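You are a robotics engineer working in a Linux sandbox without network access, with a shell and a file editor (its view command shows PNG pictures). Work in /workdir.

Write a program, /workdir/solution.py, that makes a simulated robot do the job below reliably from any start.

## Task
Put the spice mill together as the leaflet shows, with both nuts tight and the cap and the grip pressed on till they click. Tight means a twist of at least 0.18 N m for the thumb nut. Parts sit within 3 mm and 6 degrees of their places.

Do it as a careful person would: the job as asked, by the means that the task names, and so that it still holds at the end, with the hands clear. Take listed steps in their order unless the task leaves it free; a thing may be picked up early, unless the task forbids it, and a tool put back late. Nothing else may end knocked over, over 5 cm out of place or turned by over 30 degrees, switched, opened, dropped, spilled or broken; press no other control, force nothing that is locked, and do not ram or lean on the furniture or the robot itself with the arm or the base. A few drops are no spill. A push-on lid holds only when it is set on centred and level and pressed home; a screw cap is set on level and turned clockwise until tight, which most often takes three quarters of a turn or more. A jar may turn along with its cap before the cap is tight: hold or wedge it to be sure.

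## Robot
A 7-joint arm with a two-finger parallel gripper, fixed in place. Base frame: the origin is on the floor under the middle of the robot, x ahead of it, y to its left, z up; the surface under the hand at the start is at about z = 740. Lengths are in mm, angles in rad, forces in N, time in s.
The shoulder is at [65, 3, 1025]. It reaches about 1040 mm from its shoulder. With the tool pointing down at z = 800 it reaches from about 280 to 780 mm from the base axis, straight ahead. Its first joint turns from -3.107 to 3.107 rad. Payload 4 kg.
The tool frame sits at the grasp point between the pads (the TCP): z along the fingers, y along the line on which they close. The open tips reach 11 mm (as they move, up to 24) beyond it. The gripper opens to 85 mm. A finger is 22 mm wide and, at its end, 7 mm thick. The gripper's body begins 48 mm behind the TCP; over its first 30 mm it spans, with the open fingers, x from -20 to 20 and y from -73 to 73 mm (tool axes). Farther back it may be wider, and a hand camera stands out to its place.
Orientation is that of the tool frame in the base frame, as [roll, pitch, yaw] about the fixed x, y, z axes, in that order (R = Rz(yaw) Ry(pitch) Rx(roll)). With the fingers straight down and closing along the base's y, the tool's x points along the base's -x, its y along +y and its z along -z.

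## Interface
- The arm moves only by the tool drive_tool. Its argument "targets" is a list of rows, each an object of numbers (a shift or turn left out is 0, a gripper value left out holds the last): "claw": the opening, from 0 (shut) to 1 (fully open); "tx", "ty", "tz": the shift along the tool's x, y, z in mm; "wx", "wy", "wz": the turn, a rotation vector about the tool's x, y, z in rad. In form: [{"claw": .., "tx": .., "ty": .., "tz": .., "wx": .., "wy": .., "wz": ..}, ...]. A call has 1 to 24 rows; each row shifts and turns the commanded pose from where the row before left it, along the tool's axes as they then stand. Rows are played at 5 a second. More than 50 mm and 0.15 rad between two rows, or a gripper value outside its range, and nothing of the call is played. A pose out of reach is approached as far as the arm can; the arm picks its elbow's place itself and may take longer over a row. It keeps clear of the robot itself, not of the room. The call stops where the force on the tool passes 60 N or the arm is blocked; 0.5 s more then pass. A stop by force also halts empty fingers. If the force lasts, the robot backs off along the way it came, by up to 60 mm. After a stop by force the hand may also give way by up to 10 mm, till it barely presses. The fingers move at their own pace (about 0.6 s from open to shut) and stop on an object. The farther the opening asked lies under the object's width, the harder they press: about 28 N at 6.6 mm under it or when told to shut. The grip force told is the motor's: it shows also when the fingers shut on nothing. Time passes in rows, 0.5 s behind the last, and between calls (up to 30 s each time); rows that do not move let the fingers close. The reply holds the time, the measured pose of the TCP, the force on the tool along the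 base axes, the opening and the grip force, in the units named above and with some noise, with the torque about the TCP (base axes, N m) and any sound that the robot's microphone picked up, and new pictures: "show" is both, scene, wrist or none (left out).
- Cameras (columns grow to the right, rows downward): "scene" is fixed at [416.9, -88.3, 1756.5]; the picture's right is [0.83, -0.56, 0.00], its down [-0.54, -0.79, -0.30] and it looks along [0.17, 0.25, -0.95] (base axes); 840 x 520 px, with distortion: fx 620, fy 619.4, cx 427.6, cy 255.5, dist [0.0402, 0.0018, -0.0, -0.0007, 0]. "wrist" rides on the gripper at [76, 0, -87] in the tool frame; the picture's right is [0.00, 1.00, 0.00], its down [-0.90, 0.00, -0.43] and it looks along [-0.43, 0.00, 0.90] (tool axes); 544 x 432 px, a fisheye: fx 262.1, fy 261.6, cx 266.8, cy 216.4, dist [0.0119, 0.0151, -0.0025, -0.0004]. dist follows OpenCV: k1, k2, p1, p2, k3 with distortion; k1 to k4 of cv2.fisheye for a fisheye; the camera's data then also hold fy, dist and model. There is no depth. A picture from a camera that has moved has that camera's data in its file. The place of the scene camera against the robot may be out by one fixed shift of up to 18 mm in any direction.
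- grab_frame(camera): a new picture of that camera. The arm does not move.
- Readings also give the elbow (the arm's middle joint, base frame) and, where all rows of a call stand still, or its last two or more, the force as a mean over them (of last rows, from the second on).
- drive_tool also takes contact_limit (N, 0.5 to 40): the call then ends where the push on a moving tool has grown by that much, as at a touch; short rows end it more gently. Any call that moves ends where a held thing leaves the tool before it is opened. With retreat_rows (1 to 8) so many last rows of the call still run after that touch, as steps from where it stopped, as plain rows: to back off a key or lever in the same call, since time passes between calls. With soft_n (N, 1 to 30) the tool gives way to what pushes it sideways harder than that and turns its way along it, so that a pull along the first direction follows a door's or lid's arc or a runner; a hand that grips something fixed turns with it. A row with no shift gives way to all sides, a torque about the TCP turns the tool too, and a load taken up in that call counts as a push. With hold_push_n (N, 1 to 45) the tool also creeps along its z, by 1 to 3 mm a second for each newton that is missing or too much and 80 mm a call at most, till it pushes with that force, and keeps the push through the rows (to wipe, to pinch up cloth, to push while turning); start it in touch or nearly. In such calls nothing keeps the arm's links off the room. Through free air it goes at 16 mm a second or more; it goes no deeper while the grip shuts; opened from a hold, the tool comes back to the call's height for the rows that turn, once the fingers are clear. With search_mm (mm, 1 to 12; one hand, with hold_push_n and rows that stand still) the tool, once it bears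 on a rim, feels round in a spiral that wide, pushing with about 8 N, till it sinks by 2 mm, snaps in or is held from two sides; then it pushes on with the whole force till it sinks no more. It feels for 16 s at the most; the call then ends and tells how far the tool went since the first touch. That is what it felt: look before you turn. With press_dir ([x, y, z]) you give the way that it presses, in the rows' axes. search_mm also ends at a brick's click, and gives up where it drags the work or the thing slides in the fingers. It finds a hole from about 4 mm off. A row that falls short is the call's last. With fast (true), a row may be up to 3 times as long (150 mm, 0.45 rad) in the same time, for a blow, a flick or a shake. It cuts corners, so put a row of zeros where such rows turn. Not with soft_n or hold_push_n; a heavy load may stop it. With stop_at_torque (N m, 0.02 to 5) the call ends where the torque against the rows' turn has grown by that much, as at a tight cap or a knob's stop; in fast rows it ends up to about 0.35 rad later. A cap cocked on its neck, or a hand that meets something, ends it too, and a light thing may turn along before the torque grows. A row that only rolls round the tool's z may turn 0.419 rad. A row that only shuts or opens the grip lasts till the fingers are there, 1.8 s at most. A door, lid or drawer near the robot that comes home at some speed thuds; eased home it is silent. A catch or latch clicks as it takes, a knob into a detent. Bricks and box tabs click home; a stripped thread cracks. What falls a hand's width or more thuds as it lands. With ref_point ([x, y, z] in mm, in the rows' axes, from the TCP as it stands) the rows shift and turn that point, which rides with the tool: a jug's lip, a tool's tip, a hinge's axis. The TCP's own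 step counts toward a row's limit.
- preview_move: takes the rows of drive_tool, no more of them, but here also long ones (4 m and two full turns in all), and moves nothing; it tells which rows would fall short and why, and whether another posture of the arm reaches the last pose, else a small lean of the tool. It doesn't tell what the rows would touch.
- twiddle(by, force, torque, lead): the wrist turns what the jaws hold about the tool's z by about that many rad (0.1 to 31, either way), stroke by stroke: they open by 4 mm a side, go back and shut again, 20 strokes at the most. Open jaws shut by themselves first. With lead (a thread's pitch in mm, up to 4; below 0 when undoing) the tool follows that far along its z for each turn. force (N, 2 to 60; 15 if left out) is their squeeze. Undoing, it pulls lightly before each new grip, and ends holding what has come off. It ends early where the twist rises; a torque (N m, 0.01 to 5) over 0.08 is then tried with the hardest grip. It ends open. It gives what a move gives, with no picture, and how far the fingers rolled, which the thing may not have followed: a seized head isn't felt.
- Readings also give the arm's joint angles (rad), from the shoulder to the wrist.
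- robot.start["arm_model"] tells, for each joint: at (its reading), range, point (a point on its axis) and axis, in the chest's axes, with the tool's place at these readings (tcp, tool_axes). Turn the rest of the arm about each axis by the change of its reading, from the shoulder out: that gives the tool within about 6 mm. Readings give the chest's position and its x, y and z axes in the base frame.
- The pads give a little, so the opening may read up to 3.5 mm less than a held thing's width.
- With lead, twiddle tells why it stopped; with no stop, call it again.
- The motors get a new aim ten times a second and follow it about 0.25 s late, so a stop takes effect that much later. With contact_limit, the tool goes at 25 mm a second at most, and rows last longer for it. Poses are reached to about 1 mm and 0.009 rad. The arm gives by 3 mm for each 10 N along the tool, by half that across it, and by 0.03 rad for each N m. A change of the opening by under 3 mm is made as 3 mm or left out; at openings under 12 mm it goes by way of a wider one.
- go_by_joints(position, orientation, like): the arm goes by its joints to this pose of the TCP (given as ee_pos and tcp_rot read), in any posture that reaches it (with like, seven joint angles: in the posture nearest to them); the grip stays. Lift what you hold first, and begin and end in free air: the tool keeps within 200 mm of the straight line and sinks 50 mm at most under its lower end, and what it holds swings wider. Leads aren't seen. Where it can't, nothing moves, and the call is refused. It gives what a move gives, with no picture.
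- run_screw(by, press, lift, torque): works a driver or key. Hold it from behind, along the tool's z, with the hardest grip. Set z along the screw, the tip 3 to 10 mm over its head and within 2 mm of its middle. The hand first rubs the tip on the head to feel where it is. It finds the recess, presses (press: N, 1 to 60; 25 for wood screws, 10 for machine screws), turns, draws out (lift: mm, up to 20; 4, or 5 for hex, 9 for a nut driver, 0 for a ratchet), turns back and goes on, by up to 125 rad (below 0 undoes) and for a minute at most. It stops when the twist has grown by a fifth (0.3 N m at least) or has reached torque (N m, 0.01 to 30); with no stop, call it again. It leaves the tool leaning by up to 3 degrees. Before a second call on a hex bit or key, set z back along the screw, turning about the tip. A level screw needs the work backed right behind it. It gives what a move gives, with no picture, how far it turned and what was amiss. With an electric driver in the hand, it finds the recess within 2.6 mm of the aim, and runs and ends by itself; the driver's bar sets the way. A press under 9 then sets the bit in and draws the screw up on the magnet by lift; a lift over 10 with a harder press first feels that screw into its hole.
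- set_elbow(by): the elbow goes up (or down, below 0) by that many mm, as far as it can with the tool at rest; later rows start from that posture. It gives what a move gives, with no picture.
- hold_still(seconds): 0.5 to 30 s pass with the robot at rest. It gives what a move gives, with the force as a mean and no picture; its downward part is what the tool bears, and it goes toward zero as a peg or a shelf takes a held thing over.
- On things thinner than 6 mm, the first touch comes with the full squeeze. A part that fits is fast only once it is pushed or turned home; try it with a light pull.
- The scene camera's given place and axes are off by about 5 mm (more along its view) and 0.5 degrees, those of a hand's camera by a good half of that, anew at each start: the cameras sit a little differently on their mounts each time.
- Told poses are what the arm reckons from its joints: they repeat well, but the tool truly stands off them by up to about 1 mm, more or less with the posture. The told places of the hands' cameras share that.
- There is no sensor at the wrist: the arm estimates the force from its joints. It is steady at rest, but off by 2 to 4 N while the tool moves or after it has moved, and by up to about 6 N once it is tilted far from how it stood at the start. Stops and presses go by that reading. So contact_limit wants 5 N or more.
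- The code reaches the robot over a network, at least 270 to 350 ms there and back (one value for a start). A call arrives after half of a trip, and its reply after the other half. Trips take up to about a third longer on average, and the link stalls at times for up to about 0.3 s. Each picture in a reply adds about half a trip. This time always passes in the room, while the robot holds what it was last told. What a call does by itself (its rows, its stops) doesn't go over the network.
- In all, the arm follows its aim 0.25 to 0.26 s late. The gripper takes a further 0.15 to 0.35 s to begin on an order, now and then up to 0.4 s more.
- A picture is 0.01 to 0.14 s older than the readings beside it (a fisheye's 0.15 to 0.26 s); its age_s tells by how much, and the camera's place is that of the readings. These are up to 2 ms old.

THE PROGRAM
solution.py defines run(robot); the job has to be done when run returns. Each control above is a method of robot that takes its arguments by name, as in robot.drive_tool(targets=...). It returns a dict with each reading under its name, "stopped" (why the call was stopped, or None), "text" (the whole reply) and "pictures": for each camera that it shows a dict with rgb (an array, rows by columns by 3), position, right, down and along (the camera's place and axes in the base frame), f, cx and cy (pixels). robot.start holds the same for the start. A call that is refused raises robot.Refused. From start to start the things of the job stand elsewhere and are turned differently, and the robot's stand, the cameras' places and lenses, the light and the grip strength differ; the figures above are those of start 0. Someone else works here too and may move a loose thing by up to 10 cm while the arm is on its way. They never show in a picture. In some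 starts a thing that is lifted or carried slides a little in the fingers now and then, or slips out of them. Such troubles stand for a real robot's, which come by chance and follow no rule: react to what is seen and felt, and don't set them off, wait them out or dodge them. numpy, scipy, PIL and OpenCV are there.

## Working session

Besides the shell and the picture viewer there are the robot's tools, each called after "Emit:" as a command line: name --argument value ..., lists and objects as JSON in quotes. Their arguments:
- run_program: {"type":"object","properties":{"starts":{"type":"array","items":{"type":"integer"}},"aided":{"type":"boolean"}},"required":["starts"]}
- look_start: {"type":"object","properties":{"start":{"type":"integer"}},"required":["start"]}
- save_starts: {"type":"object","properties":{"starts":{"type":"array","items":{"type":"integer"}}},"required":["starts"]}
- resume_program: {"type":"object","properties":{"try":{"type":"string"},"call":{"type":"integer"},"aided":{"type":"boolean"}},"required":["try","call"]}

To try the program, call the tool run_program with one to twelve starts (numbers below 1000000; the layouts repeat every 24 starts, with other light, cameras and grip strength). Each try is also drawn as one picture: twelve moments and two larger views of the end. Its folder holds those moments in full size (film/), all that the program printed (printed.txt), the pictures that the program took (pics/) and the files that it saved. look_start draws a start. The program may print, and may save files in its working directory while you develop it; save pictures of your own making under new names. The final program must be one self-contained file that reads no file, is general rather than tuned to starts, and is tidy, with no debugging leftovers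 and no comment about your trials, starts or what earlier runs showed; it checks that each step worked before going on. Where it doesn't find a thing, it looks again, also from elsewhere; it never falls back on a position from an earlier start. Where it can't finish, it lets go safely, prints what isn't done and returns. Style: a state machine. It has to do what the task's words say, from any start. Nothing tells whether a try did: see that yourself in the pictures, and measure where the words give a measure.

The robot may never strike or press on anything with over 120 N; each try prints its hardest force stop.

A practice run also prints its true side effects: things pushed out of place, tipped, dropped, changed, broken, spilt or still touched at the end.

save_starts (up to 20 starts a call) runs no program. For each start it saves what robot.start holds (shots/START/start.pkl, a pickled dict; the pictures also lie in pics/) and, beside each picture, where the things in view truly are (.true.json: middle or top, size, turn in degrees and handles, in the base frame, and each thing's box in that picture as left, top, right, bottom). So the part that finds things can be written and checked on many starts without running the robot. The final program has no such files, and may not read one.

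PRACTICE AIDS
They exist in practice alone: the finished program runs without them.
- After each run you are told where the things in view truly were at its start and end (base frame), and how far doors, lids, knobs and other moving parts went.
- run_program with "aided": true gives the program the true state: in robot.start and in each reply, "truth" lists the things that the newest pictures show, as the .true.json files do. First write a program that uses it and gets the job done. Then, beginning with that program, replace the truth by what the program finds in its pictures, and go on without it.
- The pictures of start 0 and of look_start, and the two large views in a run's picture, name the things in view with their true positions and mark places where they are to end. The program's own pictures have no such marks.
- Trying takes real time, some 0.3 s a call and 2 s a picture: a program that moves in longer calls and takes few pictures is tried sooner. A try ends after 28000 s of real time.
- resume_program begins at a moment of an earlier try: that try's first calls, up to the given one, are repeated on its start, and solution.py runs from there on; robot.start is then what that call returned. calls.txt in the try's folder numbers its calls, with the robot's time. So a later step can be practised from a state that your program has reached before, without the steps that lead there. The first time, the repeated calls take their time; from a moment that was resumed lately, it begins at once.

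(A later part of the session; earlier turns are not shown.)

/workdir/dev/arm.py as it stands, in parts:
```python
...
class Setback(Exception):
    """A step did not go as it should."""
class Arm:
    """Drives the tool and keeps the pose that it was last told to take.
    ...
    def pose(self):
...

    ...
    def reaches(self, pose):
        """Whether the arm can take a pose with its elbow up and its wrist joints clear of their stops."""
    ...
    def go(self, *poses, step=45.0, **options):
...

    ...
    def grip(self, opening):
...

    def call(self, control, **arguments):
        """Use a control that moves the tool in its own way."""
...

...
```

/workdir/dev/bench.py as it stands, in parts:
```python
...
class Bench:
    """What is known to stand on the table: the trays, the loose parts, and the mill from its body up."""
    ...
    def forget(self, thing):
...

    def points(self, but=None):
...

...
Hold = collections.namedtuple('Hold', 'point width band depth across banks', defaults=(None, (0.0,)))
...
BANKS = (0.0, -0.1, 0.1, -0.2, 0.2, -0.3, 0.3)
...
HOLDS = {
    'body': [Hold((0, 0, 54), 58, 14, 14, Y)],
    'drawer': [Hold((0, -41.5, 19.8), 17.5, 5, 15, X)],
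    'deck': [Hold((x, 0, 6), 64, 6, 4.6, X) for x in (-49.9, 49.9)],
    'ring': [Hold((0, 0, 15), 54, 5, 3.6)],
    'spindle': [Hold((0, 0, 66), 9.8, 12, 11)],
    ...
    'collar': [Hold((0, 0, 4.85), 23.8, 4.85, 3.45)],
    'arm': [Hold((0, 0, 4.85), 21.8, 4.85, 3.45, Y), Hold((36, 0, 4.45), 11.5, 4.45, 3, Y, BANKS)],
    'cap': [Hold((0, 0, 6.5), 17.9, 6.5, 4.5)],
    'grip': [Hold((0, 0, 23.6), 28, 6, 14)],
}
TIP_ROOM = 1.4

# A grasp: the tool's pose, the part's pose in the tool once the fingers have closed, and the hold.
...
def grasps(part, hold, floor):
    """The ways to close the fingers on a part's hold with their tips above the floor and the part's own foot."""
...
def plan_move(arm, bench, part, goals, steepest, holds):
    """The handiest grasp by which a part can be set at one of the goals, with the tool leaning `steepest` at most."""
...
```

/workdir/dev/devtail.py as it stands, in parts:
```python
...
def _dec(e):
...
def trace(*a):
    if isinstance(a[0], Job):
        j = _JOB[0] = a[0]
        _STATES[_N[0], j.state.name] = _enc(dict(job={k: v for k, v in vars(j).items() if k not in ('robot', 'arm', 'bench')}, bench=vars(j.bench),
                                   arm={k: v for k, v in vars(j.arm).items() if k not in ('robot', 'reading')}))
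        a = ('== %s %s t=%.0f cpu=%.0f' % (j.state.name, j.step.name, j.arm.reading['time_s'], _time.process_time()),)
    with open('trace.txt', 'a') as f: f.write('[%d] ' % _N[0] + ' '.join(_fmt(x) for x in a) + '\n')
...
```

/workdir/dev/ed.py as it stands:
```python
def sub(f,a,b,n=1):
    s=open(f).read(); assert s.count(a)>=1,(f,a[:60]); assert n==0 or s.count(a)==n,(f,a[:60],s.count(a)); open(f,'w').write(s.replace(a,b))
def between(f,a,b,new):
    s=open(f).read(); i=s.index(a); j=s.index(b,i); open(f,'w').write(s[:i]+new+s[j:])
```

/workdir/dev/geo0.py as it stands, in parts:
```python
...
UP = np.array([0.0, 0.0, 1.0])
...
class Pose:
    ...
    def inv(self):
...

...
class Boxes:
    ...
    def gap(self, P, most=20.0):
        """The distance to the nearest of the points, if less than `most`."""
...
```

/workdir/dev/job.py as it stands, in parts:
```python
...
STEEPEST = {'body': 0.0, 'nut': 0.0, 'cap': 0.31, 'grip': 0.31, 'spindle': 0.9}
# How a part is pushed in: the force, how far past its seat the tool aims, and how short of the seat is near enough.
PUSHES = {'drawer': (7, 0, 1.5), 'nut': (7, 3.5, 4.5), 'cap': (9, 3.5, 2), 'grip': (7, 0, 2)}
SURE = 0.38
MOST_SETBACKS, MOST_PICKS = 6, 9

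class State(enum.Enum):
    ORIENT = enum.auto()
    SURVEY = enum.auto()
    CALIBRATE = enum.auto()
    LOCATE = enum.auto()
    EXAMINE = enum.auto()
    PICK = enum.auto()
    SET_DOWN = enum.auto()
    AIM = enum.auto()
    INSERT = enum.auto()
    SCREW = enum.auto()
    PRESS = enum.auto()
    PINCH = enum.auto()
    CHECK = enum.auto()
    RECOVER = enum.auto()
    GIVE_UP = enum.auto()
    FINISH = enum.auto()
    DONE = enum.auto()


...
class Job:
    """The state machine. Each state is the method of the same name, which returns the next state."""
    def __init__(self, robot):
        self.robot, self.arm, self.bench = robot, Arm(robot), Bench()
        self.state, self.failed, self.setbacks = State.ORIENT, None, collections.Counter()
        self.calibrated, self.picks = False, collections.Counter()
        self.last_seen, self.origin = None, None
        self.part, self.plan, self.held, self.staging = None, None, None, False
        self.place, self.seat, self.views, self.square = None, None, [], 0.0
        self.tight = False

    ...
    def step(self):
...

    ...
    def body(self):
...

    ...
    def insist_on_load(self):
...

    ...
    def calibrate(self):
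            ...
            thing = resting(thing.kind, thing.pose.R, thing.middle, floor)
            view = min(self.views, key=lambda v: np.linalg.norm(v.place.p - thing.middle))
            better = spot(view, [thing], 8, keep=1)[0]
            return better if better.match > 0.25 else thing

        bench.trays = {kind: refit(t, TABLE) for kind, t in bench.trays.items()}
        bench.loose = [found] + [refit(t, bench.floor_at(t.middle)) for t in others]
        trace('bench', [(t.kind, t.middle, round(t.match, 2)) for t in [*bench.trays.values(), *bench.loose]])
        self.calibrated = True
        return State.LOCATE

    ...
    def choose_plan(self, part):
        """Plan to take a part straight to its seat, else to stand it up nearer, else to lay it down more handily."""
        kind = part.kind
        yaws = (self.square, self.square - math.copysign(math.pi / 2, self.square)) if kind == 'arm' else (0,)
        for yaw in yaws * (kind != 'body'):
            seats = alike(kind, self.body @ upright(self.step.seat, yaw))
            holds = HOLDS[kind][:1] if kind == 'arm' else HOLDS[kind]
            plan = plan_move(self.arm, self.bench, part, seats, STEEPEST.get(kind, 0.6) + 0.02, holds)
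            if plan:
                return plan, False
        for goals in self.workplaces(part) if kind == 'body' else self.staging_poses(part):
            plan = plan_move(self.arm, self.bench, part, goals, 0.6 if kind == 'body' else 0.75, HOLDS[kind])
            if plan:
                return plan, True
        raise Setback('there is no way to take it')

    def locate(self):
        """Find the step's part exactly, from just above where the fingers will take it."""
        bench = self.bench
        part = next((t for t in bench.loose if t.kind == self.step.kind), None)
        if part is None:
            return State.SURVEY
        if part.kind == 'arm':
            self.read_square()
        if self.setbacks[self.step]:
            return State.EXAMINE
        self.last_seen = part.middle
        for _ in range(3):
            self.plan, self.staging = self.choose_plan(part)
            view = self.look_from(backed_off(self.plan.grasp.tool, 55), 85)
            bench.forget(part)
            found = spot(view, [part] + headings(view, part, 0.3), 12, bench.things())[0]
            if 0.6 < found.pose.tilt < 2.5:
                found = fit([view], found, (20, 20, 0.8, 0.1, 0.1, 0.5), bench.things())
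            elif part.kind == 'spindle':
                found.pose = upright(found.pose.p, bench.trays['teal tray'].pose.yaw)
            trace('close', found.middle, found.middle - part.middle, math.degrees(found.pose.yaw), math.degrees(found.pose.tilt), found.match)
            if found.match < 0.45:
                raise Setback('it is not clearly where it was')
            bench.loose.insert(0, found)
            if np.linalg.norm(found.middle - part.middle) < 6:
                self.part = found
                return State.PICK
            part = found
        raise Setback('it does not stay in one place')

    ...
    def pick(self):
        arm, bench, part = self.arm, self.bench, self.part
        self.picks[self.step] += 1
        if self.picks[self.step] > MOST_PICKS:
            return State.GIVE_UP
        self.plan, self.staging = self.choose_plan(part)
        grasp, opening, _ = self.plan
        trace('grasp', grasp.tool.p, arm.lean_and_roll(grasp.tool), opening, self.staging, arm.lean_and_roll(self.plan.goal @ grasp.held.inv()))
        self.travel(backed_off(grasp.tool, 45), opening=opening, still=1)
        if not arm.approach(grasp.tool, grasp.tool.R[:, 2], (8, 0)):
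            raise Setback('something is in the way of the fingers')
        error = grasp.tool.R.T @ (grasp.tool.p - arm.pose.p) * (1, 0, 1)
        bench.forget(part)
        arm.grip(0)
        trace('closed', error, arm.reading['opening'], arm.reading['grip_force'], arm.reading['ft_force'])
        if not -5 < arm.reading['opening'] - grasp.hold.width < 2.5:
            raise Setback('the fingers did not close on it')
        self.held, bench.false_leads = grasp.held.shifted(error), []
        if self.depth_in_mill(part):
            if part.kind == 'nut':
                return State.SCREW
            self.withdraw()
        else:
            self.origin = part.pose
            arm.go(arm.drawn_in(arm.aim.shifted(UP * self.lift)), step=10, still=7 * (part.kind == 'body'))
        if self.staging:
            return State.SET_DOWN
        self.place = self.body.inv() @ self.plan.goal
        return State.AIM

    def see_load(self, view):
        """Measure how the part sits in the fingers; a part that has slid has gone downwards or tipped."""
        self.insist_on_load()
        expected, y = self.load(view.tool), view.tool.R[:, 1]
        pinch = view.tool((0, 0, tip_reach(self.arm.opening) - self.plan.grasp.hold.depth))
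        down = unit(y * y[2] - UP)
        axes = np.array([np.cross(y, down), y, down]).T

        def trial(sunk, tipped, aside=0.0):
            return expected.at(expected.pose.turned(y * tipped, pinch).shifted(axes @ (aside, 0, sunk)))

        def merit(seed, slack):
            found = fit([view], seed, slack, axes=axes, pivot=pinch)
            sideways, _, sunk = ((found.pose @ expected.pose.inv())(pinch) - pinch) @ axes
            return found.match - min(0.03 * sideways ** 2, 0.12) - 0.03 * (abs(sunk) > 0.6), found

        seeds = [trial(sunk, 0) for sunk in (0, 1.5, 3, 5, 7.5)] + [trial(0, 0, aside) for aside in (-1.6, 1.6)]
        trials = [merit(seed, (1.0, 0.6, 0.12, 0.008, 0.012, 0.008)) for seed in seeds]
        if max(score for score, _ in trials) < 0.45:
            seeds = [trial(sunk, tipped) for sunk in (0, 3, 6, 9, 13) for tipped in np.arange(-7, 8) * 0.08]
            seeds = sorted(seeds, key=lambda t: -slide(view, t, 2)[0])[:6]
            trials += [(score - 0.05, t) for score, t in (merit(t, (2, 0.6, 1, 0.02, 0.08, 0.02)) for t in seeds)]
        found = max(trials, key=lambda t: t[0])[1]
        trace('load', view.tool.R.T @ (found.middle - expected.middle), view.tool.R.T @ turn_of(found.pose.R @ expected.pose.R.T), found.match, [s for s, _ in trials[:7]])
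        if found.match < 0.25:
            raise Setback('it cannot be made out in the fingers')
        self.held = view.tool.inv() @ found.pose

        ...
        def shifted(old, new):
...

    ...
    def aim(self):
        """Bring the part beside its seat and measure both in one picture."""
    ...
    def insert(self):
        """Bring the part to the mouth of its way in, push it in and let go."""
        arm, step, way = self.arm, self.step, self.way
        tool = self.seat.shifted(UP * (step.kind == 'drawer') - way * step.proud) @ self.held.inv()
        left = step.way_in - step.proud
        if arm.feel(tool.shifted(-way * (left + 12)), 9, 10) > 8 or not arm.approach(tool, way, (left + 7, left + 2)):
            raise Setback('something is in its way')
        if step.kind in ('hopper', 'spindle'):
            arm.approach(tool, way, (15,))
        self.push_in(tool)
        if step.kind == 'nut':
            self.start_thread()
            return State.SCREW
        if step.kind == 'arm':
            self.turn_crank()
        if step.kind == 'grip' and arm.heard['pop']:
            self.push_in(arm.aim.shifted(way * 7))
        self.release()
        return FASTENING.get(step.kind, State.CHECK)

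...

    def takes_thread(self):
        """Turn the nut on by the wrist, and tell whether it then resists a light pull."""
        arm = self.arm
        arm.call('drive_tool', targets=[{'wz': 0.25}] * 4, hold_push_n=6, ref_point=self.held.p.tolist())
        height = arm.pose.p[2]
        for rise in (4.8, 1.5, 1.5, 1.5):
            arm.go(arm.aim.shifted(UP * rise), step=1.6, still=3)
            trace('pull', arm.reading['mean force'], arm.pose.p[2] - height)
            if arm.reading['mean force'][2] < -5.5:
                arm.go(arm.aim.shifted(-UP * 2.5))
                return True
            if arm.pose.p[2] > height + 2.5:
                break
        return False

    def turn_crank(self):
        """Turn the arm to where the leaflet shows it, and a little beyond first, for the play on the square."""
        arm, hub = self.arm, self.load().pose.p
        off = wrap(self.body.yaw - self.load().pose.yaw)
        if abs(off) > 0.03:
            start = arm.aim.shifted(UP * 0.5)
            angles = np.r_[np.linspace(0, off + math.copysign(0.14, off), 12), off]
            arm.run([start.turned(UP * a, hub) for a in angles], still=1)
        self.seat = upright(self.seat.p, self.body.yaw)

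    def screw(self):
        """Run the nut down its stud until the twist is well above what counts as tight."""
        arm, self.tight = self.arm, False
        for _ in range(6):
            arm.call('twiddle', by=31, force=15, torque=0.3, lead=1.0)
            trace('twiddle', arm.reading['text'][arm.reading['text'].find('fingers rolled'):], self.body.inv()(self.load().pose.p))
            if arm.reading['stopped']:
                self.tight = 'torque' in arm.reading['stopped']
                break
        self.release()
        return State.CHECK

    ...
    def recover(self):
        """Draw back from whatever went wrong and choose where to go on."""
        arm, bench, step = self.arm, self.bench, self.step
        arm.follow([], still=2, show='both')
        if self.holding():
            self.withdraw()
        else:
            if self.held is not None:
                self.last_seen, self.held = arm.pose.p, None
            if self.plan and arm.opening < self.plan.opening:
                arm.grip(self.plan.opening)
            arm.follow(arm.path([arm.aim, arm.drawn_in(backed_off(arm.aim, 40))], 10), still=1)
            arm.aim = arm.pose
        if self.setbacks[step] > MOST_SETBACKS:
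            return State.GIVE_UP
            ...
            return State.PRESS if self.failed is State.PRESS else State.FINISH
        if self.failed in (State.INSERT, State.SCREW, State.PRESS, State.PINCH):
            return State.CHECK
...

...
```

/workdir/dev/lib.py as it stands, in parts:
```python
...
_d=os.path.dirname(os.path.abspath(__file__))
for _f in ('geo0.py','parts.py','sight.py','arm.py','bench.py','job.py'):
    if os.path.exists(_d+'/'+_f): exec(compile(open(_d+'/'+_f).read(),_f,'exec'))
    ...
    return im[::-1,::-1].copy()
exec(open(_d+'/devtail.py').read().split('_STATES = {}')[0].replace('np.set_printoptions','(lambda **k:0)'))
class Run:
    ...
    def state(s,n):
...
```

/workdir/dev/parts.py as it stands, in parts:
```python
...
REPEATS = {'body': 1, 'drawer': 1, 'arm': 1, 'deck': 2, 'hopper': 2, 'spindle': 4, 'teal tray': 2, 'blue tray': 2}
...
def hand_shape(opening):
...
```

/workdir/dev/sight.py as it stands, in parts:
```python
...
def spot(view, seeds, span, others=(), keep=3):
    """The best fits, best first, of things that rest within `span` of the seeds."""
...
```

```bash
cd /workdir/dev && cat > e5.py <<'EOF'
from ed import *
sub('job.py', '''"""Measure how the part sits in the fingers; a part that has slid has gone downwards or tipped."""''',
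 '''"""Measure how the part sits in the fingers. A small round part rides up a little as they squeeze it; a part
        that has slid has gone downwards or tipped."""''')
sub('job.py', "- 0.03 * (abs(sunk) > 0.6), found", "- 0.03 * (not -2.8 < sunk < 0.6), found")
sub('job.py', """        seeds = [trial(sunk, 0) for sunk in (0, 1.5, 3, 5, 7.5)] + [trial(0, 0, aside) for aside in (-1.6, 1.6)]
        trials = [merit(seed, (1.0, 0.6, 0.12, 0.008, 0.012, 0.008)) for seed in seeds]
""", """        risen, play = ((0,), (1.0, 0.8, 0.12)) if self.step.kind in REPEATS else ((-0.6, -2), (0.5, 0.8, 1.2))
        seeds = [trial(sunk, 0) for sunk in (*risen, 1.5, 3, 5, 7.5)] + [trial(0, 0, aside) for aside in (-1.6, 1.6)]
        trials = [merit(seed, (*play, 0.008, 0.012, 0.008)) for seed in seeds]
""")
sub('job.py', """        error = grasp.tool.R.T @ (grasp.tool.p - arm.pose.p) * (1, 0, 1)
        bench.forget(part)
        arm.grip(0)
""", """        bench.forget(part)
        arm.grip(0)
        if part.kind == 'nut' and abs(part.pose.R[2, 2]) > 0.9 and arm.reading['opening'] > KNURL_CRESTS:
            arm.grip(opening)
            turned = grasp.tool.turned(UP * KNURL_PITCH / 2, part.middle)
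            arm.go(arm.aim.turned(UP * KNURL_PITCH / 2, part.middle), still=1)
            arm.grip(0)
            grasp = grasp._replace(tool=turned)
        error = grasp.tool.R.T @ (grasp.tool.p - arm.pose.p) * (1, 0, 1)
""")
sub('job.py', "SURE = 0.38\n", """# A nut that is held wider than this is held on the crests of its knurl, and would roll off them.
KNURL_CRESTS, KNURL_PITCH = 24.8, math.pi / 6
# How far beside the stud a nut is set, try by try, until it takes the thread.
NUDGES = [(0, 0, 0), (0, -0.8, 0), (0, 0.8, 0), (-0.8, 0, 0), (0.8, 0, 0)]
SURE = 0.38
""")
sub('job.py', """        tool = self.seat.shifted(UP * (step.kind == 'drawer') - way * step.proud) @ self.held.inv()
""", """        aside = UP * (step.kind == 'drawer') + self.body.R @ NUDGES[self.misses[step] % len(NUDGES)]
        tool = self.seat.shifted(aside - way * step.proud) @ self.held.inv()
""")
sub('job.py', """        if step.kind == 'nut':
            self.start_thread()
            return State.SCREW
""", """        if step.kind == 'nut':
            return State.THREAD
""")
between('job.py', "    def takes_thread(self):", "    def turn_crank(self):", "")
sub('job.py', "    def screw(self):", '''    def thread(self):
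        """Turn the nut on by the wrist, and make sure by a light pull that it has taken the thread."""
        arm = self.arm
        arm.call('drive_tool', targets=[{'wz': 0.25}] * 4, hold_push_n=6, ref_point=self.held.p.tolist())
        height = arm.pose.p[2]
        for rise in [6.0] + [1.5] * 6:
            arm.go(arm.aim.shifted(UP * rise), step=1.6, still=3)
            trace('pull', arm.reading['mean force'], arm.pose.p[2] - height)
            self.insist_on_load()
            if arm.reading['mean force'][2] < -5.5:
                arm.go(arm.aim.shifted(-UP * 2.5))
                return State.SCREW
            if arm.pose.p[2] > height + 2.5:
                break
        arm.go(arm.aim.shifted(UP * 10), step=5, still=2)
        arm.aim = arm.pose
        self.misses[self.step] += 1
        if self.misses[self.step] % len(NUDGES) == 0:
            raise Setback('it does not take the thread')
        return State.AIM

    def screw(self):''')
sub('job.py', "    SCREW = enum.auto()\n", "    THREAD = enum.auto()\n    SCREW = enum.auto()\n")
sub('job.py', "(State.INSERT, State.SCREW, State.PRESS", "(State.INSERT, State.THREAD, State.SCREW, State.PRESS")
sub('job.py', """        self.state, self.failed, self.setbacks = State.ORIENT, None, collections.Counter()
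        self.calibrated, self.picks = False, collections.Counter()
""", """        self.state, self.failed, self.calibrated = State.ORIENT, None, False
        self.setbacks, self.picks, self.misses = (collections.Counter() for _ in range(3))
""")
sub('job.py', "PUSHES = {'drawer': (7, 0, 1.5), 'nut': (7, 3.5, 4.5),", "PUSHES = {'drawer': (7, 0, 1.5), 'nut': (7, 3, 6),")
sub('job.py', """            holds = HOLDS[kind][:1] if kind == 'arm' else HOLDS[kind]
            plan = plan_move(self.arm, self.bench, part, seats, STEEPEST.get(kind, 0.6) + 0.02, holds)
""", """            plan = plan_move(self.arm, self.bench, part, seats, STEEPEST.get(kind, 0.6) + 0.02, HOLDS[kind])
""")
sub('job.py', """            plan = plan_move(self.arm, self.bench, part, goals, 0.6 if kind == 'body' else 0.75, HOLDS[kind])
""", """            holds = HOLDS[kind] + SPARE_HOLDS.get(kind, [])
            plan = plan_move(self.arm, self.bench, part, goals, 0.6 if kind == 'body' else 0.75, holds)
""")
sub('bench.py', """    'arm': [Hold((0, 0, 4.85), 21.8, 4.85, 3.45, Y), Hold((36, 0, 4.45), 11.5, 4.45, 3, Y, BANKS)],
""", """    'arm': [Hold((0, 0, 4.85), 21.8, 4.85, 3.45, Y)],
""")
sub('bench.py', "TIP_ROOM = 1.4\n", """# Holds that are good only for moving a part to a free spot.
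SPARE_HOLDS = {
    'drawer': [Hold((x, 0, 24), 50.3, 10, 10, Y) for x in (-26, 26)],
    'deck': [Hold((0, 0, 6), 58.2, 6, 4.6, Y)],
    'arm': [Hold((36, 0, 4.45), 11.5, 4.45, 3, Y, BANKS)],
}
TIP_ROOM = 1.4
""")
sub('job.py', "        self.calibrated = True\n", "        self.calibrated, self.views = True, []\n")
sub('devtail.py', "a = ('== %s %s t=%.0f cpu=%.0f' % (j.state.name, j.step.name, j.arm.reading['time_s'], _time.process_time()),)", "a = ('== %s %s t=%.0f cpu=%.0f mb=%d' % (j.state.name, j.step.name, j.arm.reading['time_s'], _time.process_time(), __import__('resource').getrusage(0).ru_maxrss / 1024),)")
EOF
python e5.py; cat > t18.py <<'EOF'
from lib import *
from lib import _dec
def trace(*a): pass
import lib; lib.trace=trace
r=Run('017_start10'); ks=[k for k in r.states if k[1]=='PICK']; print(ks)
def mk(r,k):
    st=_dec(r.states[k]); j=Job.__new__(Job); vars(j).update(st['job']); j.arm=Arm.__new__(Arm); vars(j.arm).update(st['arm']); j.bench=Bench(); vars(j.bench).update(st['bench']); return j
j=mk(r,ks[2]); p=j.part; print(p.middle,p.pose.tilt,p.pose.yaw,[(t.kind,t.middle) for t in j.bench.loose if t.kind in('nut','ring','spindle')])
t=time.time(); pl,st=j.choose_plan(p); print(st,pl.grasp.hold,pl.goal.p,time.time()-t)
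for g,a in list(grasps(p,HOLDS['drawer'][0],744.6))[:4]: print(a,j.arm.reaches(g.tool),hand_shape(26).gap(g.tool.inv()(j.bench.points(but=p))),hand_shape(26).gap(g.tool.inv()(p.points)))
EOF
python t18.py; env | grep -i thread
```

```text
[(11, 'PICK'), (28, 'PICK'), (60, 'PICK'), (66, 'PICK'), (72, 'PICK'), (78, 'PICK'), (84, 'PICK')]
[619.55 276.41 762.11] 0.006172119545366686 -1.4117065465517764 [('ring', array([579.94, 169.86, 754.66])), ('spindle', array([666.26, 171.02, 804.59])), ('nut', array([569.85, 247.75, 751.82])), ('nut', array([561.77, 309.08, 751.83]))]Traceback (most recent call last):
  File "/workdir/dev/t18.py", line 9, in <module>
    t=time.time(); pl,st=j.choose_plan(p); print(st,pl.grasp.hold,pl.goal.p,time.time()-t)
                         ~~~~~~~~~~~~~^^^
  File "job.py", line 341, in choose_plan
    raise Setback('there is no way to take it')
lib.Setback: there is no way to take it
```

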